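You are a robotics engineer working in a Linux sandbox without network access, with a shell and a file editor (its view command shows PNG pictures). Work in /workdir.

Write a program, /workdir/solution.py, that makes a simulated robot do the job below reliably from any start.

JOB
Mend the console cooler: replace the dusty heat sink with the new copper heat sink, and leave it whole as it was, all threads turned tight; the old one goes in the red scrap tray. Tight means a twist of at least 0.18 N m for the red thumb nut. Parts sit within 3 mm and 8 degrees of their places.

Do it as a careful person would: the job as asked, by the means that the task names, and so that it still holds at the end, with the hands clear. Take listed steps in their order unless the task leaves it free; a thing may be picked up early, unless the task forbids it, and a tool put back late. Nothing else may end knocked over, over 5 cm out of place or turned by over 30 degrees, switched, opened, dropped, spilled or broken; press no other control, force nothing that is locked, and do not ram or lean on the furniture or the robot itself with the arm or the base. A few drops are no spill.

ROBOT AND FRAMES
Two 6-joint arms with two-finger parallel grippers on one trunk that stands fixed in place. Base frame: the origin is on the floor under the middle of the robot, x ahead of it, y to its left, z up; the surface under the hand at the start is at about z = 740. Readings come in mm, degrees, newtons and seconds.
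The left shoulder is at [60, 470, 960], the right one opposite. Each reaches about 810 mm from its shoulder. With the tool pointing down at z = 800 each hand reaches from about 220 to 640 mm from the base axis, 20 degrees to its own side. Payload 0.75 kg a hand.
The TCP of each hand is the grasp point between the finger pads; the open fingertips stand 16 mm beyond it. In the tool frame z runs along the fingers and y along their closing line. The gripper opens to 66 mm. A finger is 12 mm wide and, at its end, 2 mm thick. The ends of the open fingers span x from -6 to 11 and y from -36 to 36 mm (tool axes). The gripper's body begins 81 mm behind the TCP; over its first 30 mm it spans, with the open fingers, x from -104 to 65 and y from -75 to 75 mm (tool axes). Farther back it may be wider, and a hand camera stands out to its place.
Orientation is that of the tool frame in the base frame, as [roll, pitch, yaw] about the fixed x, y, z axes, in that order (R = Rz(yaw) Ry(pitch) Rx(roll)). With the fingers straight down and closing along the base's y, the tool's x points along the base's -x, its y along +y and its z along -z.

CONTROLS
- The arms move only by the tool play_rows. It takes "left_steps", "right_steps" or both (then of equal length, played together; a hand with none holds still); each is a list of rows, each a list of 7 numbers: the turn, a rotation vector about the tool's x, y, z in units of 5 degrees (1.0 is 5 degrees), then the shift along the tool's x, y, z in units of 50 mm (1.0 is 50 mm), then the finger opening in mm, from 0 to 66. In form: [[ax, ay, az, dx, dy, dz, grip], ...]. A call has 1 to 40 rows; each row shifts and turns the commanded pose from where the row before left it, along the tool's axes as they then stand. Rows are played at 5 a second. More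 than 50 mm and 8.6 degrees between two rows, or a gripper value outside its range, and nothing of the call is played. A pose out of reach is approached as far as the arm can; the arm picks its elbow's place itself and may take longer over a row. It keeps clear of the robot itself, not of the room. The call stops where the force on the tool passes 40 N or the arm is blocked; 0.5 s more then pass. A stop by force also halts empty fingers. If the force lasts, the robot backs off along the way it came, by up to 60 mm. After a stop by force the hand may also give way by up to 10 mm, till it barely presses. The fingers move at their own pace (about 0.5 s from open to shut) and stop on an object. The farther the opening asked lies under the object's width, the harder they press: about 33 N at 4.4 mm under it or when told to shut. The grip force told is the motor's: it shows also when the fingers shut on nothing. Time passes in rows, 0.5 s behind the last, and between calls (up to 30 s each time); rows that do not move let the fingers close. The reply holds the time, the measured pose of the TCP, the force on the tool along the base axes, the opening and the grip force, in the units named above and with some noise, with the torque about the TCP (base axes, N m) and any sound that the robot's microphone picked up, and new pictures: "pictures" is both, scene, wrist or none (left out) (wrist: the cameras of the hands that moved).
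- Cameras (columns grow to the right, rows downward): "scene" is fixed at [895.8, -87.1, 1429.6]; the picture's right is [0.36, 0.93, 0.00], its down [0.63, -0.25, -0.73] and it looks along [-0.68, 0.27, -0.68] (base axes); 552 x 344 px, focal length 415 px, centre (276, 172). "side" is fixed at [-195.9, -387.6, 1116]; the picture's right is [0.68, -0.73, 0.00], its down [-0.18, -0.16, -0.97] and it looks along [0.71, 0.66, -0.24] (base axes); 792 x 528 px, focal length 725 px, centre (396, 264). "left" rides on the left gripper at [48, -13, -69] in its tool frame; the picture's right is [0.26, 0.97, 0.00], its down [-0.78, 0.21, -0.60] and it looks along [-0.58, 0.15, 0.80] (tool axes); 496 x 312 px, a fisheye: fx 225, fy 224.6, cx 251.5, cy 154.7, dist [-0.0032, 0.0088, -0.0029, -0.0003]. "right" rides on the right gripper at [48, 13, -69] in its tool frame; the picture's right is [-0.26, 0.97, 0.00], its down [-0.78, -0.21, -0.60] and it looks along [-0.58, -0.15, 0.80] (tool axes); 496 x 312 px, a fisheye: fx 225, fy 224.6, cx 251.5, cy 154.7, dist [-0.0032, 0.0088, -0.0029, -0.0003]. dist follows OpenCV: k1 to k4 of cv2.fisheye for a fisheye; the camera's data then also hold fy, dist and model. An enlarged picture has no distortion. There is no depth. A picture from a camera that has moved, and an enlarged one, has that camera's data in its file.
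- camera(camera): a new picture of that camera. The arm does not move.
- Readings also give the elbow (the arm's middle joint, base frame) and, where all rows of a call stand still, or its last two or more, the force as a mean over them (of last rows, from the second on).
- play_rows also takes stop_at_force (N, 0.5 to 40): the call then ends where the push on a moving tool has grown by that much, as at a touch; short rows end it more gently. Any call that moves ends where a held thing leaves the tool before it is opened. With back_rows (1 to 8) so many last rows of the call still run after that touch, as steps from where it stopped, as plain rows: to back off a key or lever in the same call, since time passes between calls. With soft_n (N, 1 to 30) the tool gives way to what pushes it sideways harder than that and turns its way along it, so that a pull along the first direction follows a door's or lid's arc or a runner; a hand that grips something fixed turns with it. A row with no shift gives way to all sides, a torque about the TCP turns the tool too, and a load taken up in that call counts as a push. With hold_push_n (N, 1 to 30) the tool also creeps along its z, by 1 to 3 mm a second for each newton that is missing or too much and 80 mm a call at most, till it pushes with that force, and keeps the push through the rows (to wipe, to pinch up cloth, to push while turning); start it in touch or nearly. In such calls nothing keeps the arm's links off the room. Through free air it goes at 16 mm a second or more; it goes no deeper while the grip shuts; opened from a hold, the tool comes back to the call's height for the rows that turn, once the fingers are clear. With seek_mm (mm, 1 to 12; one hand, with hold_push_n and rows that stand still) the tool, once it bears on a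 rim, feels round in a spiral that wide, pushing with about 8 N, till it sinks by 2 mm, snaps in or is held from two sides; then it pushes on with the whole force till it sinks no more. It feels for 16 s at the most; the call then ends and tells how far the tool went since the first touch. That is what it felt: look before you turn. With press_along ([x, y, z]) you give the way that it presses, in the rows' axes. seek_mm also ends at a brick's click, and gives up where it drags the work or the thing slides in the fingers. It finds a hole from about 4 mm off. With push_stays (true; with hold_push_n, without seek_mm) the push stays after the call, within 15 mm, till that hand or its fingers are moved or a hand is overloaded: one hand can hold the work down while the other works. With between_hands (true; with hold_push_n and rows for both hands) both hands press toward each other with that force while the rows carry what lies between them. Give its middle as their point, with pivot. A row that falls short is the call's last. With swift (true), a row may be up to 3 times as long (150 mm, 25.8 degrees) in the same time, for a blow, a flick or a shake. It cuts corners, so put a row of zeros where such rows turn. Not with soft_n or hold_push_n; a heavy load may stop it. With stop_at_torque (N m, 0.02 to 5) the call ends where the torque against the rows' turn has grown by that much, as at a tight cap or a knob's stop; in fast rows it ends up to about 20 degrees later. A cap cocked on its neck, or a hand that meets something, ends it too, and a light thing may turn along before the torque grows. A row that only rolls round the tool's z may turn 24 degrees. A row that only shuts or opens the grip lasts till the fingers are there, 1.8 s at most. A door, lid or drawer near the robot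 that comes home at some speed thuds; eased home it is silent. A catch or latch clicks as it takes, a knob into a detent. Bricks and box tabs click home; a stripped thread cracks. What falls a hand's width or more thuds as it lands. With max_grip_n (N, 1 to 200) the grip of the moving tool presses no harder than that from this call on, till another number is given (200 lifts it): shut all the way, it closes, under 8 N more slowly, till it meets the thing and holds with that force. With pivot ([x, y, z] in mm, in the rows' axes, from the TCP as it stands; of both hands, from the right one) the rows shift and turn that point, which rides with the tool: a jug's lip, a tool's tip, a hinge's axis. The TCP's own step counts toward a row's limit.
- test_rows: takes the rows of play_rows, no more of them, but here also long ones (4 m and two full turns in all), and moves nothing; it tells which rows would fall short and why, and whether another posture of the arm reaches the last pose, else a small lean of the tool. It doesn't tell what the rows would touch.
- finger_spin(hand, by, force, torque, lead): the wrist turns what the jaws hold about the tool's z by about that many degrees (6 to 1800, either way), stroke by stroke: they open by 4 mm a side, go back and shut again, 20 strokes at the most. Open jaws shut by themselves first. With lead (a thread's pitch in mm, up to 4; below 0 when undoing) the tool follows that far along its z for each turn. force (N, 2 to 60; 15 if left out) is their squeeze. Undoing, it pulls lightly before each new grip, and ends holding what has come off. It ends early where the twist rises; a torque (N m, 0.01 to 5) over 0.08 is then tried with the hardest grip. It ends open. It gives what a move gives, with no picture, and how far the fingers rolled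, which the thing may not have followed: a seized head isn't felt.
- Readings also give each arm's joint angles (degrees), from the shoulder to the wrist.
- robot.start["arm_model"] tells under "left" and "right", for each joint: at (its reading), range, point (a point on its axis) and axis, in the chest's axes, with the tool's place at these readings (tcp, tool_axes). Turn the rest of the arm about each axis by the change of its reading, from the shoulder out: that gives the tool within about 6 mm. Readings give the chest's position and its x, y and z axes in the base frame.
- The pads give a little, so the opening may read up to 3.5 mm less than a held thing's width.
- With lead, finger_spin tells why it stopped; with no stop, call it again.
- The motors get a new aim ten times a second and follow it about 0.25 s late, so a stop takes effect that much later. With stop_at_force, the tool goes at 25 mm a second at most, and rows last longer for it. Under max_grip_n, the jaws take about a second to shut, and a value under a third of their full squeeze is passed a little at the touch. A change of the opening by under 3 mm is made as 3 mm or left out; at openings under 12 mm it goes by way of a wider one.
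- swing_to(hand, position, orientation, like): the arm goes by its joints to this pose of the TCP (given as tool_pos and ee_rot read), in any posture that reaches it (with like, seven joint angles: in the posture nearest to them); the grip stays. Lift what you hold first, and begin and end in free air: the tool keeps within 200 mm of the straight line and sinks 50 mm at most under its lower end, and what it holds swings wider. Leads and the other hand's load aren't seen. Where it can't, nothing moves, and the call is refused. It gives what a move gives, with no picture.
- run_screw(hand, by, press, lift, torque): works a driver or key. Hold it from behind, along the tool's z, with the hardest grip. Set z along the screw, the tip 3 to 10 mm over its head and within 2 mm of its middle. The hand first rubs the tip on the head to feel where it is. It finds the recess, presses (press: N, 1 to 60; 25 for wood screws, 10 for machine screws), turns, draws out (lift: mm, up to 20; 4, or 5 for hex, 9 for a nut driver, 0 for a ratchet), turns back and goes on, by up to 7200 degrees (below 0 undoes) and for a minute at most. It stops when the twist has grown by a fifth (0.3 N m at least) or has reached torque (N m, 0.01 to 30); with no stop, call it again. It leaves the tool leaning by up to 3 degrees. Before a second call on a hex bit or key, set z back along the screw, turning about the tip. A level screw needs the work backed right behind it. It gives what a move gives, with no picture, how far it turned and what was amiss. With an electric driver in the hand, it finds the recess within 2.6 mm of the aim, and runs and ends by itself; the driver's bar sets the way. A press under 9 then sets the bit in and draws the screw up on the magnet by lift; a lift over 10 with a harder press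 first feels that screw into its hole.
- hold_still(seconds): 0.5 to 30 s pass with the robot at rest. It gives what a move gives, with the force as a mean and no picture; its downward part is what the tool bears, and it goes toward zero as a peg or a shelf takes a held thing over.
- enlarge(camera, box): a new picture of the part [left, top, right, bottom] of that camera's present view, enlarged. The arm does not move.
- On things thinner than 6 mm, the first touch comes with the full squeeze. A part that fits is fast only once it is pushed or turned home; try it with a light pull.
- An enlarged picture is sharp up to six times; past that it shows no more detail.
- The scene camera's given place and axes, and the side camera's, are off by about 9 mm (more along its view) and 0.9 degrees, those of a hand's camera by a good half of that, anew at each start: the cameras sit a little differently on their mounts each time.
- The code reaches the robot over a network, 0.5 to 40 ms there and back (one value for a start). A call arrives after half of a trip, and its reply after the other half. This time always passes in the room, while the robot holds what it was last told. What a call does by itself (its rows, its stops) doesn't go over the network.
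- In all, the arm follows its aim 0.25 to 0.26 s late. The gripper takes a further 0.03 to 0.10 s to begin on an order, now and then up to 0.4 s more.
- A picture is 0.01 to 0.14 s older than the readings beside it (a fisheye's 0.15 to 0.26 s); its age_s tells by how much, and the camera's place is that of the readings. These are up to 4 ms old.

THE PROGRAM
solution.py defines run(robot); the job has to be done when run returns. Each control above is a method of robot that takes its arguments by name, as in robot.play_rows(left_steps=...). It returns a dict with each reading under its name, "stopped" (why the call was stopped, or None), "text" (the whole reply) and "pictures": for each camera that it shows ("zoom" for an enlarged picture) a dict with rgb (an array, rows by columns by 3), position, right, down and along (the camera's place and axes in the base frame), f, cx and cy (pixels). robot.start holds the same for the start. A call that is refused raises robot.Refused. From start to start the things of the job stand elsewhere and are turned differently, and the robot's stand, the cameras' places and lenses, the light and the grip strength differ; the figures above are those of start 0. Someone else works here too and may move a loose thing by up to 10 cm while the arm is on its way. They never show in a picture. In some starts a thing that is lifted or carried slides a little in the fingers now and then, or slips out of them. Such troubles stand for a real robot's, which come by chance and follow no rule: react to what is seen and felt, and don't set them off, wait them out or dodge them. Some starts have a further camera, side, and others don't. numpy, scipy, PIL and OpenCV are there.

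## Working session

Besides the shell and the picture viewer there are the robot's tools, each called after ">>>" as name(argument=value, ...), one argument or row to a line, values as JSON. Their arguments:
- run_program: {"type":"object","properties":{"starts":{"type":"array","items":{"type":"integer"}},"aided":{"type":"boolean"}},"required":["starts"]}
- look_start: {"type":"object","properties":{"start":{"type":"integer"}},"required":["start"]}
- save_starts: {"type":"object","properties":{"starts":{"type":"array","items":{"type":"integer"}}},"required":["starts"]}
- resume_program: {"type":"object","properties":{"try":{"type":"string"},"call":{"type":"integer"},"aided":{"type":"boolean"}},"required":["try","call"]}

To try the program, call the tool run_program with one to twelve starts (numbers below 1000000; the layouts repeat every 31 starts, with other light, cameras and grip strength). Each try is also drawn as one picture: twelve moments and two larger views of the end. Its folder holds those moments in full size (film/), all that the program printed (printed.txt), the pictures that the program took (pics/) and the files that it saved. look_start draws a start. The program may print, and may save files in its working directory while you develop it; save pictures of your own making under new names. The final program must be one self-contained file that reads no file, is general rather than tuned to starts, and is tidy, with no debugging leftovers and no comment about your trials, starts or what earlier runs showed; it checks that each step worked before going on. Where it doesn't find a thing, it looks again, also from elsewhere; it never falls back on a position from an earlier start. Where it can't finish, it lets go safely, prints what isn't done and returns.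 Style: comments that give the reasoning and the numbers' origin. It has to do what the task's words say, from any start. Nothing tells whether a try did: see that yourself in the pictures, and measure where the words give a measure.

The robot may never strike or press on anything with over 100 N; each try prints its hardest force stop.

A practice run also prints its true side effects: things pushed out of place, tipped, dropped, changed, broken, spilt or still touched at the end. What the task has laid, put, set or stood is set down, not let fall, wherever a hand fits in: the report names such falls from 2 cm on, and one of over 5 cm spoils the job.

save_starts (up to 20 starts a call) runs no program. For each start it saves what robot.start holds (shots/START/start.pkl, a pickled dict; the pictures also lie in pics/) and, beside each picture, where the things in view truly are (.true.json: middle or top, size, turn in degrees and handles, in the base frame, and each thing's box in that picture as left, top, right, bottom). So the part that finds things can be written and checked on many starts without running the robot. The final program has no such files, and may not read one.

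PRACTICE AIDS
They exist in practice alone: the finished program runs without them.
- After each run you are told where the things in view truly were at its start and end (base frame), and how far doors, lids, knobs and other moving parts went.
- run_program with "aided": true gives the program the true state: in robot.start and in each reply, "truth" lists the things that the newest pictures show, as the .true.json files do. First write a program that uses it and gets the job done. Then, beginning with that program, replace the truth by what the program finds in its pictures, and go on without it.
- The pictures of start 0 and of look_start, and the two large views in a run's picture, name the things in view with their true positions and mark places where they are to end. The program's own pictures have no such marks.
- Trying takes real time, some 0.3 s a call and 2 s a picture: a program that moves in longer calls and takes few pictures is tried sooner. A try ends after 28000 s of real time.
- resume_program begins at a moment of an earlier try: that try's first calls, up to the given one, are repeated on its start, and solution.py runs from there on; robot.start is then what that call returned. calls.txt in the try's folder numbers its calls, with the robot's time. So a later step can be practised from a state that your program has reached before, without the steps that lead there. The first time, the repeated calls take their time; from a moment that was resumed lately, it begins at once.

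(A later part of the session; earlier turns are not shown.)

```bash
cd /workdir; ls runs/ runs/028_start0; for r in 021 022 023 024 025 026 027; do echo == $r; cat runs/${r}_start0/printed.txt | cut -c1-200 | head -8; grep "probe\|spun\|STEP" runs/${r}_start0/log.txt | cut -c1-420 | tail -22; done
```

```text
runs/:
003_start0
004_start0
005_start0
005_start1
006_start1
006_start4
007_start0
007_start1
008_start0
009_start0
010_start0
011_start0
012_start0
013_start0
014_start0
015_start0
015_start5
016_start0
017_start0
018_start0
019_start0
020_start0
021_start0
022_start0
023_start0
024_start0
025_start0
026_start0
027_start0
028_start0

runs/028_start0:
calls.txt
film
film.png
log.pkl
log.txt
pics
printed.txt
solution.py
states.pkl
== 021
done
cpu 5.033343355
   0   621 STEP put on the first thumb nut
  35   656 STEP run down the first thumb nut
  77   732 STEP put on the second thumb nut
 116   777 STEP run down the second thumb nut
 176   874 STEP tighten the thumb nuts
 185   883 probe second thumb nut 20 0.06 False -152.2 [-0.24, -0.14, -0.03] 26.6
 186   884 probe second thumb nut 20 0.1 False -147.7 [0.12, -0.03, -0.18] 26.4
 187   885 probe second thumb nut 20 0.1 False -144.1 [0.2, 0.13, -0.13] 26.4
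 203   910 probe first thumb nut 20 0.06 False 30.6 [-0.17, 0.01, -0.16] 26.4
 204   911 probe first thumb nut 20 0.1 False 38.4 [-0.12, -0.12, -0.14] 26.4
 205   912 probe first thumb nut 20 0.1 False 43.0 [-0.23, -0.15, -0.17] 26.4
 220   932 probe second thumb nut 20 0.15 False -143.8 [-0.26, -0.07, -0.1] 26.4
 221   933 probe second thumb nut 20 0.25 False -140.0 [-0.25, -0.03, -0.01] 26.4
 236   948 probe first thumb nut 20 0.15 False -161.5 [-0.21, -0.06, -0.19] 26.4
 237   950 probe first thumb nut 20 0.25 False -133.0 [-0.17, -0.04, -0.11] 26.4
== 022
done
cpu 3.1880391550000002
   0   874 STEP tighten the thumb nuts
  31   913 probe second thumb nut 25 2(0.6):0.07 5(0.6):0.04 9(0.4):0.07 11(0.6):0.10 14(0.6):0.07 24(0.6):0.09 27(0.5):0.08 37(0.6):0.14 40(0.8):0.10 43(0.8):0.08 53(0.9):0.16 56(1.1):0.10 59(0.9):0.11 62(0.9):0.13 65(0.7):0.10 68(1.0):0.10 71(0.9):0.13 74(0.4):0.02 83(1.5):0.19 87(1.1):0.18 89(1.6):0.20 92(1.5):0.20 96(1.3):0.15 98(1.7):0.28
  91   990 probe first thumb nut 25 2(0.4):-0.00 5(0.7):0.12 8(0.8):0.12 11(0.7):0.13 14(0.6):0.02 24(0.8):0.13 27(0.7):0.09 30(1.0):0.14 33(0.8):0.11 36(0.8):0.15 39(0.4):0.05 49(1.0):0.18 52(1.1):0.15 55(1.3):0.14 58(1.2):0.15 61(1.1):0.17 64(1.0):0.17 67(0.7):0.13 70(1.2):0.13 73(0.9):0.13 76(0.9):0.11 79(0.9):0.15 82(1.4):0.18 85(1.3):0.17 88(0.8):0.12 91(1.0):0.14 94(1.4):0.20 97(1.2):0.11 100(1.3):0.21 103(1.2)
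 145  1060 probe second thumb nut 25 2(1.2):0.15 5(1.1):0.15 7(1.9):0.27 10(1.7):0.23 13(2.0):0.26 18(0.3):0.10 20(0.9):0.07 30(1.5):0.20 33(1.2):0.20 37(-0.1):-0.06 47(0.4):0.02 56(0.6):0.08 67(0.2):0.01 77(0.0):0.01 86(0.3):0.01 96(0.2):0.03 106(0.3):0.07 116(0.7):0.04 126(0.3):0.07 136(0.5):0.05 146(0.5):0.06 157(0.1):0.05 166(0.5):0.03 176(0.2):0.04 187(0.1):0.02 196(0.5):0.02 206(0.4):0.05 216(0.9):0.05 226(0.7)
 206  1144 probe first thumb nut 25 2(0.9):0.11 5(1.0):0.13 8(0.9):0.12 11(0.7):0.17 14(1.0):0.14 17(1.0):0.16 20(1.0):0.14 23(1.4):0.17 26(1.0):0.14 29(1.0):0.15 32(0.9):0.16 35(1.4):0.22 38(1.0):0.07 48(1.5):0.28 51(1.4):0.27 53(1.6):0.21 57(1.0):0.11 59(1.6):0.23 63(0.6):0.16 67(0.1):0.06 76(1.4):0.17 79(0.9):0.09 89(0.8):0.18 92(0.9):0.10 95(0.8):0.17 98(1.3):0.18 102(0.0):-0.01 112(0.2):0.03 122(0.4):0.08 132(0.
 232  1182 probe second thumb nut 15 3(0.0):0.03 5(0.5):0.03 7(1.5):0.15 10(1.6):0.23 13(1.8):0.30 17(1.3):0.18 19(1.5):0.28 22(1.4):0.23 26(0.4):0.12 29(1.0):0.09 32(0.8):0.10 35(1.3):0.20 38(0.7):0.07 48(0.3):0.03 58(1.1):0.13
 263  1224 probe first thumb nut 25 -2(-0.9):0.12 -6(-0.3):-0.01 -8(-0.6):0.07 -11(-0.8):0.11 -14(-0.8):0.08 -24(-1.2):0.15 -27(-1.0):0.15 -30(-1.0):0.15 -33(-1.0):0.10 -36(-0.6):0.11 -39(-1.3):0.17 -42(-1.2):0.12 -45(-1.2):0.18 -48(-1.0):0.14 -51(-0.6):0.12 -54(-0.5):0.06
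== 023
done
cpu 2.018484725
  40   126 probe first thumb nut 200 yaw 0.0 (125.0, -86.0) -2/-2:1.9,-0.33,26.6,-0.0 -6/-6:1.8,-0.34,26.6,0.0 -10/-10:1.7,-0.25,26.6,0.1 -14/-14:1.5,-0.24,26.6,0.0 -19/-19:0.9,-0.17,26.6,0.0 -23/-23:0.8,-0.13,26.6,0.1 -28/-28:0.2,0.02,26.6,0.2 -31/-31:0.4,-0.07,26.6,0.2 -36/-36:0.1,-0.01,26.6,0.2 -39/-39:0.3,-0.09,26.6,0.3 -44/-44:0.1,0.01,26.6,0.3 -48/-48:0.1,-0.08,26.6,0.5 -51/-51:0.4,-0.09,26.6,0.5 -56/-56:0.5,-0
  86   181 probe first thumb nut 200 yaw 125.0 (0.0, -86.0) 4/3:0.8,0.11,26.2,-0.0 8/7:0.8,0.12,26.2,-0.0 11/11:0.8,0.12,26.2,-0.0 16/15:0.8,0.11,26.2,0.0 20/19:0.5,-0.03,26.2,0.0 24/23:0.7,0.08,26.2,0.0 28/27:0.5,-0.03,26.2,-0.0 32/31:0.7,0.12,26.2,0.0 36/35:0.6,-0.03,26.2,0.0 40/39:0.6,-0.01,26.2,0.0 44/43:0.8,0.05,26.0,0.0 47/46:1.0,0.13,26.0,0.0 52/51:0.5,-0.02,26.0,0.1 55/54:1.0,0.12,26.0,0.1 59/58:0.8,0.12,26.0
 109   208 probe second thumb nut 200 yaw 0.0 (0.0, -86.0) 2/-0:2.1,0.26,26.2,0.4 5/-0:3.1,0.41,26.4,1.0 9/-0:2.9,0.38,26.6,1.0 14/-0:2.5,0.31,26.8,1.2 18/-0:2.3,0.29,26.8,0.5 22/-0:1.8,0.20,26.8,1.1 27/-0:0.9,0.12,26.4,1.1 31/-0:1.4,0.22,26.2,1.0 34/-0:2.6,0.37,26.2,1.5 37/-0:3.1,0.47,26.4,2.1 42/-0:2.8,0.36,26.8,2.9
 121   219 probe second thumb nut 200 yaw 0.0 (0.0, -86.0) 2/-0:2.2,0.33,26.8,0.3 6/-0:2.0,0.25,26.8,1.2 11/-0:1.4,0.15,26.6,2.0 15/-0:1.1,0.10,26.4,2.5 18/-0:1.9,0.23,26.2,2.8
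 128   225 probe second thumb nut 200 yaw 0.0 (0.0, -86.0) 1/-0:2.8,0.39,26.4,0.2
== 024
done
cpu 2.724627074
  41   919 probe first thumb nut 200 yaw -19.0 (77.0, -87.0, 846.0, [839.0, 854.0]) 8/7:0.5,0.10,26.0,0.1 16/15:0.3,0.00,26.0,0.4 24/23:0.4,0.03,26.0,0.4 32/32:0.5,0.00,26.0,0.6 40/41:0.0,0.02,26.0,0.6 47/48:0.7,0.10,26.0,0.6 56/56:0.4,-0.03,26.0,0.5 64/64:0.3,-0.02,26.0,0.4 72/72:0.2,0.00,26.0,0.3 80/80:0.2,0.00,26.0,0.1 87/88:0.7,0.05,26.0,-0.0 96/96:0.2,0.00,26.0,-0.3 104/104:0.4,0.08,26.0,-0.4 112/112:0.6,0.10,26
  58   936 probe first thumb nut 200 yaw 77.0 (23.0, -88.0, 846.0, [839.0, 854.0]) 7/6:1.3,0.13,26.0,0.0 15/13:1.5,0.14,26.0,-0.0 23/21:1.5,0.26,26.0,0.0 30/29:1.7,0.29,26.0,-0.0 38/36:2.1,0.24,26.0,-0.0 46/43:2.2,0.35,26.0,-0.1 53/49:2.6,0.41,26.2,-0.4 61/53:2.8,0.49,26.4,-1.1 70/54:1.7,0.23,26.4,-3.0
  75   962 probe first thumb nut 200 yaw 23.0 (17.0, -88.0, 846.0, [839.0, 854.0]) 6/-0:1.5,0.15,26.8,0.1 15/-0:0.9,0.11,26.2,0.5 21/-0:3.0,0.40,26.2,-0.0 29/6:3.4,0.48,26.2,-0.2
  95   981 probe second thumb nut 200 yaw 42.0 (41.0, -88.0, 846.0, [839.0, 854.0]) 4/-0:1.9,0.28,26.8,-0.9 11/-0:1.4,0.18,26.8,0.0 17/-0:1.0,0.12,26.4,-0.1 22/-0:1.7,0.19,26.2,0.1 27/1:3.1,0.48,26.4,0.3
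 108   994 probe first thumb nut 200 yaw 17.0 (16.0, -88.0, 846.0, [839.0, 854.0]) 1/1:3.2,0.44,26.4,-0.1
 138  1033 probe first thumb nut 200 yaw 16.0 (58.0, -87.0, 846.0, [839.0, 854.0]) -4/-0:0.3,-0.10,26.4,0.9 -7/-0:1.2,-0.17,26.2,0.9 -10/-1:2.3,-0.37,26.2,1.1 -13/-2:2.9,-0.49,26.4,1.2 -17/-5:3.0,-0.45,26.4,1.1 -21/-9:2.8,-0.40,26.4,1.1 -26/-14:2.3,-0.35,26.4,1.2 -30/-17:1.8,-0.38,26.4,1.8 -34/-21:2.1,-0.37,26.4,1.8 -39/-25:1.5,-0.22,26.4,2.0 -42/-29:1.7,-0.32,26.4,2.1 -47/-33:1.3,-0.25,26.4,2.2 -51/-38:1.2,-0.24,26.
 146  1040 probe first thumb nut 200 yaw 58.0 (64.0, -87.0, 846.0, [839.0, 854.0]) -3/-2:1.3,-0.21,26.4,0.8 -7/-6:1.5,-0.24,26.4,0.7
 177  1074 probe second thumb nut 200 yaw 41.0 (89.0, -87.0, 846.0, [839.0, 854.0]) -3/-0:0.9,-0.12,26.6,0.1 -7/-0:0.9,-0.09,26.4,0.6 -10/-1:1.7,-0.27,26.0,0.7 -14/-1:2.4,-0.42,26.0,0.2 -17/-2:3.1,-0.45,26.2,-0.1 -21/-6:2.8,-0.44,26.4,-0.1 -25/-10:2.6,-0.37,26.4,-0.2 -30/-15:2.1,-0.35,26.4,-0.1 -34/-19:2.0,-0.35,26.4,-0.1 -38/-23:1.6,-0.31,26.4,-0.1 -43/-28:1.3,-0.19,26.4,-0.2 -47/-32:1.2,-0.18,26.4,-0.1 -51/-36:1.2,
== 025
done
cpu 5.751709443999999
  68   201 probe second thumb nut 200 yaw 0.0 (0.0, -87.0, 846.0, [839.0, 854.0]) 2/-0:1.5,0.23,26.0,-0.3 5/-0:2.9,0.47,26.0,-0.5 9/-0:2.9,0.44,26.2,-0.6 13/-0:2.5,0.40,26.6,-1.7 18/-0:1.6,0.28,26.4,-2.2 23/-0:1.0,0.19,26.0,-3.8
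  97   238 probe second thumb nut 200 yaw 0.0 (52.0, -87.0, 846.0, [839.0, 854.0]) -2/-2:1.8,-0.27,26.0,0.0 -6/-6:1.6,-0.31,26.0,0.0 -11/-10:1.5,-0.25,26.0,0.1 -15/-14:1.1,-0.16,26.0,0.1 -19/-19:1.0,-0.15,26.0,0.2 -23/-23:0.6,-0.12,26.0,0.2 -27/-27:0.7,-0.04,26.0,0.2 -32/-31:0.2,-0.05,26.0,0.2 -36/-36:0.2,-0.07,26.0,0.2 -40/-39:0.3,-0.07,26.0,0.2 -44/-43:0.4,-0.07,26.0,0.2 -48/-48:0.0,-0.03,26.0,0.2 -52/-52:0.0,-0.05
 129   279 probe second thumb nut 200 yaw 52.0 (-1.0, -87.0, 846.0, [839.0, 854.0]) 4/4:0.6,0.05,26.8,-0.0 8/8:0.5,0.09,26.8,0.0 12/12:0.6,-0.01,26.8,0.0 16/16:0.4,0.06,26.8,0.1 20/20:0.7,0.01,26.8,0.0 24/24:0.5,0.01,26.8,-0.0 27/27:1.2,0.11,26.8,0.0 31/31:1.0,0.14,26.8,0.1 35/35:1.4,0.20,26.8,0.1 39/38:1.5,0.18,26.8,0.1 43/39:1.0,0.13,26.6,0.7 48/39:0.7,0.06,26.2,0.2 51/40:1.5,0.16,26.0,0.6 54/43:2.1,0.25,26.0,0.6 5
 135   284 probe second thumb nut 200 yaw 0.0 (-1.0, -87.0, 846.0, [839.0, 854.0]) 2/1:1.7,0.26,26.8,0.2
 251   437 probe first thumb nut 200 yaw -7.0 (24.0, -87.0, 847.0, [839.0, 854.0]) 7/8:1.0,0.02,26.8,0.0 15/16:1.0,0.02,26.8,0.1 23/24:1.2,0.08,26.8,0.1 31/32:1.0,0.03,26.8,0.1 39/40:1.1,0.03,26.8,0.2 48/48:1.0,0.01,26.8,0.2 55/56:1.2,0.07,26.8,0.3 64/64:1.0,0.03,26.8,0.4 71/72:1.1,0.08,26.8,0.4 80/80:0.8,0.03,26.8,0.5 88/88:0.8,0.03,26.8,0.6 96/96:0.8,0.06,26.8,0.5 104/104:1.0,0.04,26.8,0.5 112/112:0.9,0.04,26.8,0.6
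 290   487 probe first thumb nut 200 yaw 24.0 (202.0, -86.0, 846.0, [839.0, 854.0]) 7/7:1.3,0.06,26.8,-0.0 15/15:1.2,0.08,26.8,0.0 24/23:1.0,0.03,26.8,0.2 31/31:1.4,0.07,26.8,0.3 39/39:1.2,0.05,26.8,0.5 48/48:1.1,0.05,26.8,0.6 55/56:1.3,0.10,26.8,0.7 64/64:1.1,0.06,26.8,0.8 71/72:1.4,0.06,26.8,0.9 80/80:1.1,0.11,26.8,1.0 88/88:1.1,-0.02,26.8,0.9 95/96:1.3,0.11,26.8,1.0 103/104:1.2,0.04,26.8,0.6 112/112:1.1,0.01,26.8,
 315   516 probe first thumb nut 200 yaw 202.0 (239.0, -86.0, 846.0, [839.0, 854.0]) -3/-1:0.7,-0.24,26.8,0.2 -7/-1:0.7,-0.26,26.8,0.3 -11/-1:0.2,-0.12,26.4,0.2 -14/-1:1.0,-0.23,26.2,0.1 -18/-3:1.4,-0.31,26.0,-0.0 -22/-7:1.0,-0.28,26.0,0.0 -26/-11:1.0,-0.25,26.0,0.1 -31/-15:0.8,-0.24,26.0,0.2 -35/-20:0.2,-0.18,26.0,0.2 -39/-24:0.5,-0.13,26.0,0.2 -44/-29:0.7,-0.03,26.0,0.3 -48/-33:0.5,-0.01,26.0,0.4 -52/-37:0.3,-0.08,
== 026
done
cpu 3.992630123
  13   899 spun first thumb nut -330 (-49.0, -89.0, 848.0, [841.0, 856.0])
  18   909 spun first thumb nut -330 (-80.0, -89.0, 849.0, [841.0, 856.0])
  59   963 probe second thumb nut 200 yaw 42.0 (195.0, -89.0, 846.0, [838.0, 853.0]) 8/9:0.6,0.04,26.6,0.0 16/17:0.6,0.01,26.6,0.0 24/25:0.3,0.07,26.6,-0.0 32/33:0.5,0.05,26.6,-0.0 40/41:0.1,0.07,26.6,-0.1 48/49:0.2,0.03,26.6,-0.2 56/57:0.6,0.05,26.6,-0.2 64/65:0.2,0.05,26.6,-0.2 72/73:0.2,0.05,26.6,-0.2 80/81:0.1,0.04,26.6,-0.3 88/89:0.1,0.07,26.6,-0.3 96/97:0.2,0.08,26.4,-0.4 104/104:0.4,0.08,26.4,-0.4 112/112:0.1,
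  69   973 probe second thumb nut 200 yaw 195.0 (187.0, -89.0, 846.0, [838.0, 853.0]) 7/-0:0.8,0.09,26.4,0.3 14/2:1.6,0.27,26.0,-0.5 22/5:1.8,0.31,26.2,-1.6 30/8:1.6,0.30,26.6,-2.5 39/8:0.9,0.17,26.2,-4.3
  79   983 probe second thumb nut 200 yaw 187.0 (178.0, -90.0, 846.0, [838.0, 853.0]) 7/1:0.7,0.11,26.4,-0.0 14/3:1.7,0.29,26.0,-0.4 22/5:1.8,0.29,26.4,-1.5 30/8:1.6,0.28,26.6,-1.0 39/9:0.8,0.16,26.0,-1.4
 102  1007 probe second thumb nut 200 yaw 178.0 (236.0, -90.0, 846.0, [838.0, 853.0]) -5/-4:1.7,-0.21,26.4,-0.1 -11/-8:1.6,-0.27,26.4,-0.4 -17/-13:1.3,-0.19,26.4,-0.7 -23/-16:1.5,-0.25,26.6,-1.0 -29/-21:1.8,-0.27,26.6,-1.2 -35/-27:1.3,-0.17,26.6,-1.5 -41/-33:0.9,-0.17,26.6,-1.7 -47/-39:0.9,-0.20,26.6,-1.7 -53/-45:1.1,-0.12,26.6,-1.8 -59/-52:0.9,-0.16,26.6,-2.0 -65/-58:0.9,-0.11,26.6,-2.0
 118  1028 spun second thumb nut -330 (206.0, -90.0, 847.0, [839.0, 854.0])
 123  1038 spun second thumb nut -330 (176.0, -90.0, 848.0, [840.0, 855.0])
 137  1065 spun first thumb nut 330 (-49.0, -90.0, 848.0, [841.0, 856.0])
 142  1074 spun first thumb nut 330 (-18.0, -89.0, 847.0, [840.0, 855.0])
 150  1084 spun first thumb nut 180 (161.0, -88.0, 847.0, [839.0, 854.0])
 197  1136 probe first thumb nut 200 yaw 161.0 (243.0, -88.0, 846.0, [838.0, 854.0]) 8/8:0.1,0.03,26.0,-0.1 16/15:0.4,0.03,26.0,-0.1 24/24:0.3,0.01,26.0,-0.1 32/32:0.3,0.03,26.0,-0.1 40/40:0.2,0.02,26.0,-0.2 48/48:0.0,0.00,26.0,-0.2 56/56:0.1,0.01,26.0,-0.2 64/63:0.1,-0.01,26.0,-0.2 72/71:0.1,-0.03,26.0,-0.3 80/79:0.2,-0.05,26.0,-0.3 88/87:0.2,0.00,26.0,-0.4 96/95:0.2,0.02,26.0,-0.5 104/103:0.3,0.11,26.0,-0.4 112/111
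 206  1144 probe first thumb nut 200 yaw 242.0 (235.0, -88.0, 846.0, [838.0, 854.0]) 6/1:1.4,0.18,26.0,-0.3 14/4:1.8,0.29,26.2,-0.8 21/7:2.1,0.35,26.4,-1.7
 229  1167 probe first thumb nut 200 yaw 235.0 (-79.0, -88.0, 846.0, [838.0, 854.0]) -5/-1:1.3,-0.23,26.8,0.0 -11/-3:1.1,-0.12,26.6,0.2 -17/-4:0.9,-0.11,26.0,0.2 -23/-6:1.4,-0.19,26.0,0.1 -29/-9:1.8,-0.23,26.0,0.2 -35/-16:1.3,-0.15,26.0,0.2 -41/-22:1.5,-0.16,26.0,0.2 -47/-28:1.0,-0.18,26.0,0.2 -53/-34:1.0,-0.08,26.0,0.2 -59/-40:0.9,-0.13,26.0,0.2 -65/-46:1.0,-0.13,26.0,0.2
== 027
done
cpu 4.486717081
  14   896 spun second thumb nut -110 (151.0, -89.0, 846.0, [839.0, 854.0])
  29   923 spun first thumb nut 240 (102.0, -88.0, 846.0, [839.0, 854.0])
  44   940 probe second thumb nut 200 yaw 151.0 (122.0, -88.0, 846.0, [839.0, 854.0]) 5/5:0.5,0.01,26.0,0.1 10/10:0.4,0.07,26.0,0.0 15/15:0.4,0.06,26.0,0.0 20/19:0.4,0.02,26.0,-0.0 25/24:0.5,0.03,26.0,-0.0 30/29:0.4,0.05,26.0,-0.1
  65   960 probe first thumb nut 200 yaw 102.0 (72.0, -88.0, 846.0, [839.0, 854.0]) 4/5:0.9,0.03,26.0,0.1 9/10:0.8,0.03,26.0,0.0 14/15:0.8,-0.01,26.0,0.0 19/20:0.7,0.01,26.0,0.0 24/25:0.7,0.05,26.0,0.0 29/30:0.7,0.03,26.0,-0.0
  85   980 probe second thumb nut 200 yaw 122.0 (93.0, -88.0, 846.0, [839.0, 854.0]) 5/5:0.3,0.06,26.0,-0.0 9/10:0.7,0.09,26.0,-0.0 14/14:0.7,0.05,26.0,-0.0 19/19:0.8,0.08,26.0,0.0 24/24:0.7,0.03,26.0,0.0 29/29:0.7,0.10,26.0,-0.1
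 103   998 probe first thumb nut 200 yaw 72.0 (43.0, -88.0, 846.0, [839.0, 854.0]) 5/4:0.5,-0.04,26.0,0.0 9/9:0.6,-0.01,26.0,-0.0 15/14:0.5,0.03,26.0,0.1 19/19:1.0,0.16,26.0,0.1 24/24:0.7,0.05,26.0,0.1 29/29:0.9,0.15,26.0,0.1
 124  1019 probe second thumb nut 200 yaw 93.0 (63.0, -88.0, 846.0, [839.0, 854.0]) 4/4:1.2,0.16,26.0,0.0 9/9:1.6,0.19,26.0,0.0 13/13:1.9,0.23,26.0,0.1 18/17:2.2,0.31,26.0,0.3 23/21:2.4,0.31,26.0,0.3 28/26:2.5,0.37,26.0,0.4 32/30:3.0,0.34,26.0,0.4
 142  1038 probe first thumb nut 200 yaw 43.0 (17.0, -88.0, 846.0, [839.0, 854.0]) 3/3:1.9,0.24,26.0,0.0 8/8:2.1,0.26,26.0,0.0 13/13:2.4,0.30,26.0,-0.0 18/17:2.7,0.30,26.0,0.0 22/22:2.9,0.43,26.2,-0.0 27/26:3.3,0.54,26.2,-0.1
 156  1052 probe second thumb nut 200 yaw 63.0 (62.0, -89.0, 846.0, [839.0, 854.0]) 3/-0:2.5,0.39,26.0,0.3 7/1:3.3,0.42,26.2,0.2
 169  1064 probe first thumb nut 200 yaw 18.0 (16.0, -89.0, 846.0, [839.0, 854.0]) 2/2:3.2,0.44,26.4,-0.0
 189  1096 spun first thumb nut -330 (-25.0, -89.0, 847.0, [840.0, 855.0])
 196  1107 spun first thumb nut -330 (-55.0, -89.0, 848.0, [841.0, 856.0])
 219  1132 probe second thumb nut 200 yaw 62.0 (127.0, -89.0, 846.0, [839.0, 854.0]) -5/-5:0.3,-0.04,26.0,0.0 -10/-10:0.3,-0.07,26.0,0.0 -15/-15:0.3,-0.07,26.0,0.0 -19/-19:0.6,-0.09,26.0,0.1 -24/-24:0.7,-0.03,26.0,0.1 -30/-30:0.4,-0.09,26.0,0.1 -35/-35:0.5,-0.01,26.0,0.2 -40/-40:0.5,-0.02,26.0,0.1 -44/-44:0.7,-0.03,26.0,0.2 -50/-50:0.4,-0.06,26.0,0.1 -55/-55:0.5,-0.03,26.0,0.1 -59/-60:0.5,-0.05,26.0,0.2 -65/-65:0.3,-
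```

```bash
cd /workdir/dev; cat e16.py | cut -c1-260; ls
```

```text
RESUME=None
#RESUME#
def state(W): return dict(things=[(t.T,t.seated,t.spot) for t in W.things],arms=[(a.zeros,a.mount,a.lag,a.aim,a.grip,a.calibrated) for a in W.arms],arm=W.arms.index(W.arm),bare=W.bare,leaflet=W.leaflet)
def restore(W,s):
    for t,v in zip(W.things,s['things']): t.T,t.seated,t.spot=v
    for a,v in zip(W.arms,s['arms']): a.zeros,a.mount,a.lag,a.aim,a.grip,a.calibrated=v
    W.arm=W.arms[s['arm']]; W.bare=s['bare']; W.leaflet=s['leaflet']; W.fixtures.append((leaflet_shape(),W.leaflet))
def nyaw(W,nut):
    t=TRUTH['now']; t=t['things'] if isinstance(t,dict) else t
    c=[x for x in t if x['name'].startswith('open games')][0]
    n=min([x for x in t if 'nut' in x['name']],key=lambda x:norm(np.array(x['centre'][:2])-nut.T[:2,3]))
    return n['yaw']-c['yaw'],c['yaw'],n['centre'][2],n['foot_top_z']
def probe(W,nut,force,top,sense=1,limit=330,by=4,grips=3,off=0):
    arm=W.arm
    W.come_to(nut,-sense*END_ROLL); total=0
    for g in range(grips):
        W.centre(W.spin_pose(arm,nut,arm.read_q[5])[0]@shift(off),.8)
        y0=nyaw(W,nut)[0]
        arm.play([arm.slack(),0,0],max_grip_n=force); o=[]; t=0; q0=arm.read_q[5]; T0=arm.tool; drift=0
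        while total+abs(arm.read_q[5]-q0)<limit and t<top and drift<2.5:
            arm.play([arm.aim@shift(-off)@rot_z(sense*by)@shift(off),0,0]); t=abs(joints(arm.side,arm.aim)[5]-arm.read_q[5])
            d=(inv(arm.tool@shift(-off))@T0@shift(-off))[:2,3]; drift=abs(d[0])
            o.append('%.0f/%.0f:%.1f,%.2f,%.1f,%.1f'%(arm.read_q[5]-q0,-wrap(nyaw(W,nut)[0]-y0),t,arm.reply[arm.side+'_wrist_torque'][2],arm.opening,d[0]))
        say('probe',nut.name,force,'yaw',y0,nyaw(W,nut),*o)
        turned=arm.read_q[5]-q0; total+=abs(turned); arm.play([36]); W.see_nut(nut,0)
        if total>=limit or t>=top: break
    W.go(raised(arm.tool,20),step=6)
def spin(W,nut,by):
    W.come_to(nut,-np.sign(by)*END_ROLL)
    while abs(by)>5:
        b=np.clip(by,-330,330); W.stroke(nut,b,33); by-=b; say('spun',nut.name,b,nyaw(W,nut))
    W.go(raised(W.arm.tool,20),step=6)
def probes(W):
    n,m=W.nuts
    spin(W,m,-110)
    spin(W,n,240)
    for k in range(4):
        probe(W,m,200,3.0,1,28,by=5,grips=2)
        probe(W,n,200,3.0,1,28,by=5,grips=2)
    spin(W,n,-660)
    probe(W,m,200,9,-1,60,by=5)
def run(robot):
    import zlib,base64
    robot=Spy(robot); t0=time.process_time(); first=None; n0=0
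    if RESUME:
        first,n0,s,pics=pickle.loads(zlib.decompress(base64.b64decode(RESUME)))
        robot.start=dict(robot.start,pictures={k:dict(p,rgb=np.zeros(p['rgb'],np.uint8)) for k,p in pics.items()})
    S={'pics':{k:dict(p,rgb=np.asarray(p['rgb']).shape) for k,p in robot.start['pictures'].items()}}
    W=Job(robot)
    if RESUME: restore(W,s)
    try:
        for name,*step in W.steps():
            if 'put on' in name: first=None
            if first: continue
            if W.arm: S[name]=(n0+len(LOG),pickle.loads(pickle.dumps(state(W))))
            say('STEP',name); W.persist(*step)
        say(nyaw(W,W.nuts[0]),nyaw(W,W.nuts[1])); spin(W,W.nuts[0],-660); probe(W,W.nuts[1],200,9,-1,60,by=5)
        W.go_home(W.arm); print('done')
    except Exception: print(name); print(traceback.format_exc()[-300:]); say(traceback.format_exc())
    finally: dump(W); pickle.dump(S,open('states.pkl','wb')); print('cpu',time.process_time()-t0)
bundle.py
e1.py
e10.py
e11.py
e12.py
e13.py
e14.py
e15.py
e16.py
e2.py
e3.py
e4.py
e5.py
e6.py
e7.py
e8.py
e9.py
e_a0.py
e_cal.py
ed.py
g1.py
g10.py
g11.py
g12.py
g13.py
g14.py
g15.py
g16.py
g17.py
g18.py
g19.py
g2.py
g20.py
g21.py
g22.py
g23.py
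g3.py
g4.py
g5.py
g6.py
g7.py
g8.py
g9.py
h1.py
h10.py
h11.py
h12.py
h13.py
h14.py
h2.py
h3.py
h4.py
h5.py
h6.py
h7.py
h8.py
h9.py
kin.py
lib0.py
ls_log.py
mk.sh
mont.py
new_p4.py
nuttab.py
nz.py
old_p3.py
old_p3b.py
old_p4.py
old_p7.py
old_p9.py
p0_head.py
p1_pose.py
p2_shape.py
p3_models.py
p4_fit.py
p4b_find.py
p5_kin.py
p6_arm.py
p7_eyes.py
p8_plan.py
p9_job.py
plot.py
reach.py
reach2.py
res.py
show.py
sv.py
tm.py
truth.py
v.py
x_dbg.py
x_log.py
```

```bash
cd /workdir/dev; cat nz.py nuttab.py; grep -h "TEXT" ../runs/0{19,20,21,25,28}_start0/log.txt | cut -c1-200 | awk '{$1="";$2="";print}' | sort | uniq -c | sort -rn | head -20; grep "STEP\|lift miss\|lower" ../runs/019_start0/log.txt | cut -c1-250 | head -90
```

```text
"nz.py run from to : bounds on each nut's height at the first call, from the true turn and rounded heights"
import pickle,numpy as np,sys,glob
L=pickle.load(open(glob.glob('/workdir/runs/'+sys.argv[1]+'*')[0]+'/log.pkl','rb'))['log']
a,b=int(sys.argv[2]),int(sys.argv[3]); sense=int(sys.argv[4])
S={}
for i,l in list(enumerate(L))[a:b]:
    t=l['out'].get('truth')
    if not t: continue
    t=t['things'] if isinstance(t,dict) else t
    c=[x for x in t if x['name'].startswith('open games')]
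    if not c: continue
    c=c[0]
    for x in t:
        if 'nut' in x['name'] and 840<x['centre'][2]<853 and x['foot_top_z'][0]<845:
            k=int(np.sign((x['centre'][0]-c['centre'][0])*np.cos(np.radians(c['yaw']))+(x['centre'][1]-c['centre'][1])*np.sin(np.radians(c['yaw']))))
            y=x['yaw']-c['yaw']; s=S.setdefault(k,dict(y=y,tot=0,lo=0,hi=1e4,first=(i,y%360)))
            d=((y-s['y'])*sense+15)%360-15; s['tot']+=d*sense; s['y']=y
            lo=max(x['foot_top_z'][0]-.5,x['centre'][2]-8); hi=min(x['foot_top_z'][0]+.5,x['centre'][2]-7)
            s['lo']=max(s['lo'],lo-s['tot']/360); s['hi']=min(s['hi'],hi-s['tot']/360)
for k,s in S.items(): print('side',k,'first',s['first'],'turned',s['tot'],'z first %.2f..%.2f'%(s['lo'],s['hi']),'z last %.2f..%.2f'%(s['lo']+s['tot']/360,s['hi']+s['tot']/360))
"nt.py run from to [every]: hand roll against the true turn of the nuts"
import pickle,numpy as np,sys,glob
L=pickle.load(open(glob.glob('/workdir/runs/'+sys.argv[1]+'*')[0]+'/log.pkl','rb'))['log']
a,b=int(sys.argv[2]),int(sys.argv[3]); ev=int(sys.argv[4]) if len(sys.argv)>4 else 1
for i,l in list(enumerate(L))[a:b:ev]:
    t=l['out'].get('truth'); o=l['out']
    if not t or l['call'] in('enlarge','camera'): continue
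    if isinstance(t,dict): t=t['things']
    s='left' if 'left_steps' in l['args'] or l['args'].get('hand')=='left' else 'right' if 'right_steps' in l['args'] or l['args'].get('hand')=='right' else None
    if not s: continue
    c=[x for x in t if x['name'].startswith('open games')][0]; n=[x for x in t if 'nut' in x['name']]
    print(i,'q%.0f'%o[s+'_joint angles'][-1],'tz%.2f'%o[s+'_wrist_torque'][2],'op%.1f'%o[s+'_opening'],'F',*['%.0f'%v for v in o[s+'_force']],'xy %.1f %.1f'%tuple(o[s+'_tool_pos'][:2]),'con %d %d %d'%(*c['centre'][:2],c['yaw']),'nuts',*['%d'%(x['yaw']-c['yaw']) for x in n])
      7   TEXT stopped in row 3 (left hand): the torque grew by the amount asked; the commanded pose is now the measured one ['stopped in row 3 (left hand): the torque grew by the amount asked; th
      2   TEXT stopped in row 5 (left hand): the torque grew by the amount asked; the commanded pose is now the measured one ['stopped in row 5 (left hand): the torque grew by the amount asked; th
      1   TEXT stopped in row 26 (left hand): the torque grew by the amount asked; the commanded pose is now the measured one ['stopped in row 26 (left hand): the torque grew by the amount asked;
      1   TEXT stopped in row 14 (left hand): the held thing left the tool; the commanded pose is now the measured one ['stopped in row 14 (left hand): the held thing left the tool; the commanded
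   0     0 STEP look the workplace over
  46    76 STEP undo the first thumb nut
  83   161 STEP take off the first thumb nut
  91   174   lower None 2:2.3(-0.2,-0.1)2 0:0.9(0.3,-0.3)4
  93   176   lift miss [-0.3  0.5  1.8] [0.0, -0.1, -5.8] 26.6
  94   177   lift miss [-0.   0.9  3.2] [3.0, -4.2, -5.4] 26.6
  95   178   lift miss [0.1 1.  2.1] [-0.3, 0.0, -6.1] 26.6
  96   179   lift miss [-0.9  2.   0.9] [0.2, 0.0, -6.0] 26.6
 106   194   lower 0.3 12:11.4(-0.7,-1.0)2 5:6.1(2.7,-1.7)3 2:2.3(-1.3,0.7)1 -1:0.7(4.0,-1.8)2 -4:0.3(4.4,-2.0)8 -7:0.3(4.4,-2.0)-1
 108   196 STEP undo the second thumb nut
 158   284 STEP take off the second thumb nut
 166   296   lower None 2:2.6(0.8,0.2)-2 0:1.7(0.5,0.2)4
 168   299   lift miss [ 0.2 -0.5  0.6] [0.3, 0.4, -5.4] 27.0
 169   300   lift miss [-0.7  1.1 -1.5] [5.1, -6.8, -4.2] 27.0
 170   301   lift miss [-0.5  0.1 -0.5] [-0.2, -0.9, -5.8] 27.0
 171   302   lift miss [-0.3 -0.4 -1.3] [0.2, -0.3, -5.7] 27.0
 181   316   lower -0.0 12:11.7(0.3,0.7)3 5:4.6(-0.3,-0.7)2 2:4.4(-0.0,-1.4)2 -1:0.6(1.4,-0.4)4 -4:-0.0(1.4,-0.1)8 -7:-0.1(1.3,-0.2)-1
 183   318 STEP take off the clamp bar
 191   330   lower None 2:3.5(0.1,0.3)3 0:0.8(-0.4,0.8)1
 193   333   lift miss [-0.9  0.2  0.1] [2.5, -4.3, -7.4] 15.2
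 194   334   lift miss [-1.2  0.3 -0.5] [1.6, -4.2, -8.4] 15.2
 195   335   lift miss [-1.   0.4  0.8] [-0.4, -3.0, -7.2] 15.2
 196   336   lift miss [-2.1  2.3 -0.3] [0.1, -0.5, -6.9] 15.2
 197   337   lift miss [-2.4  2.7 -0.8] [-0.9, 0.9, -5.9] 15.2
 207   351   lower -0.4 12:12.3(-0.0,-0.6)4 5:5.7(-0.0,-0.9)4 2:1.9(-0.5,-0.0)3 -1:-0.2(-0.2,-0.2)8 -4:-0.4(-0.1,-0.2)14 -7:-0.1(-1.5,-0.6)-3
 209   353 STEP take off the fan
 217   364   lower None 2:2.8(0.2,1.0)1 0:0.6(0.6,0.5)4
 219   366   lift miss [-0.4  0.5  2.1] [4.3, -5.6, -4.9] 49.2
 220   368   lift miss [-1.1  1.4 -0.3] [1.4, -2.8, -5.2] 49.2
 221   369   lift miss [-1.1  1.6 -1.4] [1.3, -2.0, -5.6] 49.2
 222   370   lift miss [-1.3  1.9  0.1] [-1.1, 0.1, -5.3] 49.2
 232   383   lower -0.6 12:12.4(-1.2,-1.4)4 5:5.3(-1.8,-0.9)3 2:0.7(-2.7,-0.7)3 -1:-0.1(-1.4,-1.1)6 -4:-0.6(-1.0,-1.1)11 -7:-0.6(-0.7,-1.1)-1
 234   385 STEP take off the air collar
 242   396   lower None 2:2.4(0.1,0.7)3 0:-0.9(-1.3,1.0)1
 244   398   lift miss [ 0.8 -1.1  1.8] [5.7, -7.3, -4.6] 53.2
 245   399   lift miss [ 0.9 -0.4  0.4] [2.6, -2.4, -5.5] 53.2
 246   400   lift miss [ 0.1 -0.1 -0.2] [0.4, -0.3, -6.7] 53.2
 247   401   lift miss [-0.1 -0.  -0.6] [1.2, -1.2, -7.0] 53.2
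 248   403   lift miss [-0.5  0.8 -0.4] [1.2, -1.1, -6.1] 53.2
 249   404   lift miss [-1.9  0.6 -0.8] [0.7, -1.2, -5.9] 53.2
 259   416   lower -0.6 12:11.6(0.6,-2.1)3 5:5.5(1.0,-2.1)3 2:0.9(0.7,-1.8)2 -1:0.8(1.9,-2.2)-3 -4:-0.6(2.0,-2.1)9 -7:-0.6(1.7,-2.7)-1
 261   419 STEP put the dusty heat sink in the tray
 269   429   lower None 2:3.1(1.6,1.8)3 0:-1.3(0.2,0.9)3
 271   432   lift miss [ 0.1 -0.3  0.6] [1.7, -4.1, -7.9] 53.6
 272   433   lift miss [0.8 0.6 0.4] [2.8, -4.0, -7.5] 53.6
 273   434   lift miss [ 0.2  2.4 -0.9] [1.1, -1.2, -8.4] 53.6
 274   434   lift miss [ 0.2  1.1 -0.8] [1.2, -1.2, -7.3] 53.6
 286   448   lower -1.1 12:12.7(0.3,-0.4)2 5:5.6(0.7,-1.0)2 2:2.6(0.4,-1.3)2 -1:-0.6(-0.0,-1.0)3 -4:-1.1(0.1,-0.8)6 -7:-0.9(-0.2,-1.1)-5
 288   450 STEP fit the copper heat sink
 298   467   lower None 2:3.7(0.2,-1.9)2 0:1.1(0.4,-1.0)1
 300   470   lift miss [-2.1  2.2 -4.1] [6.8, -11.9, -3.8] 53.6
 301   471   lift miss [-1.1  0.7 -5.1] [-1.9, 4.2, -5.8] 53.6
 302   473   lift miss [ -1.2   2.3 -11.2] [3.4, -6.4, -9.1] 53.6
 319   492   lower -0.9 6:6.3(-0.7,0.0)0 3:4.4(1.6,-0.9)2 1:1.9(0.3,0.2)2 -1:0.8(0.4,-0.3)2 -3:-0.7(0.5,-0.4)3 -5:-0.9(0.5,-0.3)11 -7:-0.4(0.5,-0.4)-2
 323   495 STEP fit the air collar
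 333   507   lower None 2:3.2(1.4,0.0)4 0:1.8(0.9,-0.5)3
 335   510   lift miss [-0.9  0.3 -0.2] [2.4, -0.5, -5.0] 53.2
 336   511   lift miss [-0.3 -0.  -0.9] [4.2, -1.7, -6.4] 53.2
 337   512   lift miss [-0.8  0.8  0.2] [7.0, -1.4, -5.7] 53.2
 363   539   lower -1.2 46:46.3(-0.5,0.6)3 44:44.7(0.1,-0.0)3 42:41.3(-0.2,0.1)2 40:42.3(0.4,-0.9)-3 38:37.5(0.5,0.4)1 32:33.6(0.3,-0.4)3 26:27.5(0.0,-0.5)3 20:21.5(-0.0,-0.4)4 14:14.3(0.3,-0.9)3 8:7.9(-0.2,0.3)4 3:5.5(0.6,-1.2)3 1:2.5(0.1,0.5)3 -1:-
 367   543 STEP fit the fan
 377   555   lower None 2:1.8(0.5,0.2)4 0:0.0(0.3,0.4)3
 379   557   lift miss [-0.8 -0.1 -0.7] [1.7, -1.2, -6.3] 49.2
 380   558   lift miss [0.4 0.7 0.2] [-1.0, -0.3, -5.1] 49.2
 381   560   lift miss [ 0.4 -0.3 -0. ] [8.8, -0.8, -5.3] 49.2
 398   578   lower -1.1 9:9.0(2.0,0.9)3 7:7.7(0.5,0.8)4 5:5.3(1.1,-0.4)1 3:4.7(1.2,-0.3)-3 1:0.8(0.1,1.0)1 -1:-0.3(-0.4,0.9)3 -3:-1.2(0.1,0.2)6 -5:-1.1(0.3,-0.0)12 -7:-1.2(0.3,-0.2)-2
 402   581 STEP fit the clamp bar
 412   594   lower None 2:2.7(-0.4,0.2)3 0:1.5(0.5,-0.6)3
 414   596   lift miss [ 1.6 -0.   3.8] [1.8, 0.3, -6.6] 15.2
 415   597   lift miss [ 0.1 -0.8  2.8] [2.6, -0.5, -5.7] 15.2
 416   598   lift miss [ 2.5 -0.9  4.7] [-1.2, 0.4, -7.4] 15.2
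 434   617   lower -0.3 21:20.2(0.0,0.3)0 19:19.5(0.5,-0.1)1 17:18.1(0.5,-0.4)3 15:14.4(0.3,0.2)4 13:12.4(-0.2,0.3)4 7:4.2(-0.6,0.7)2 3:1.1(0.2,-0.7)2 1:1.2(0.2,-0.6)-3 -1:-0.2(0.4,-0.7)9 -3:-0.3(0.4,-0.7)10 -5:-0.2(0.4,-0.8)1
 438   621 STEP put on the first thumb nut
    say('STEP',name); step()
```

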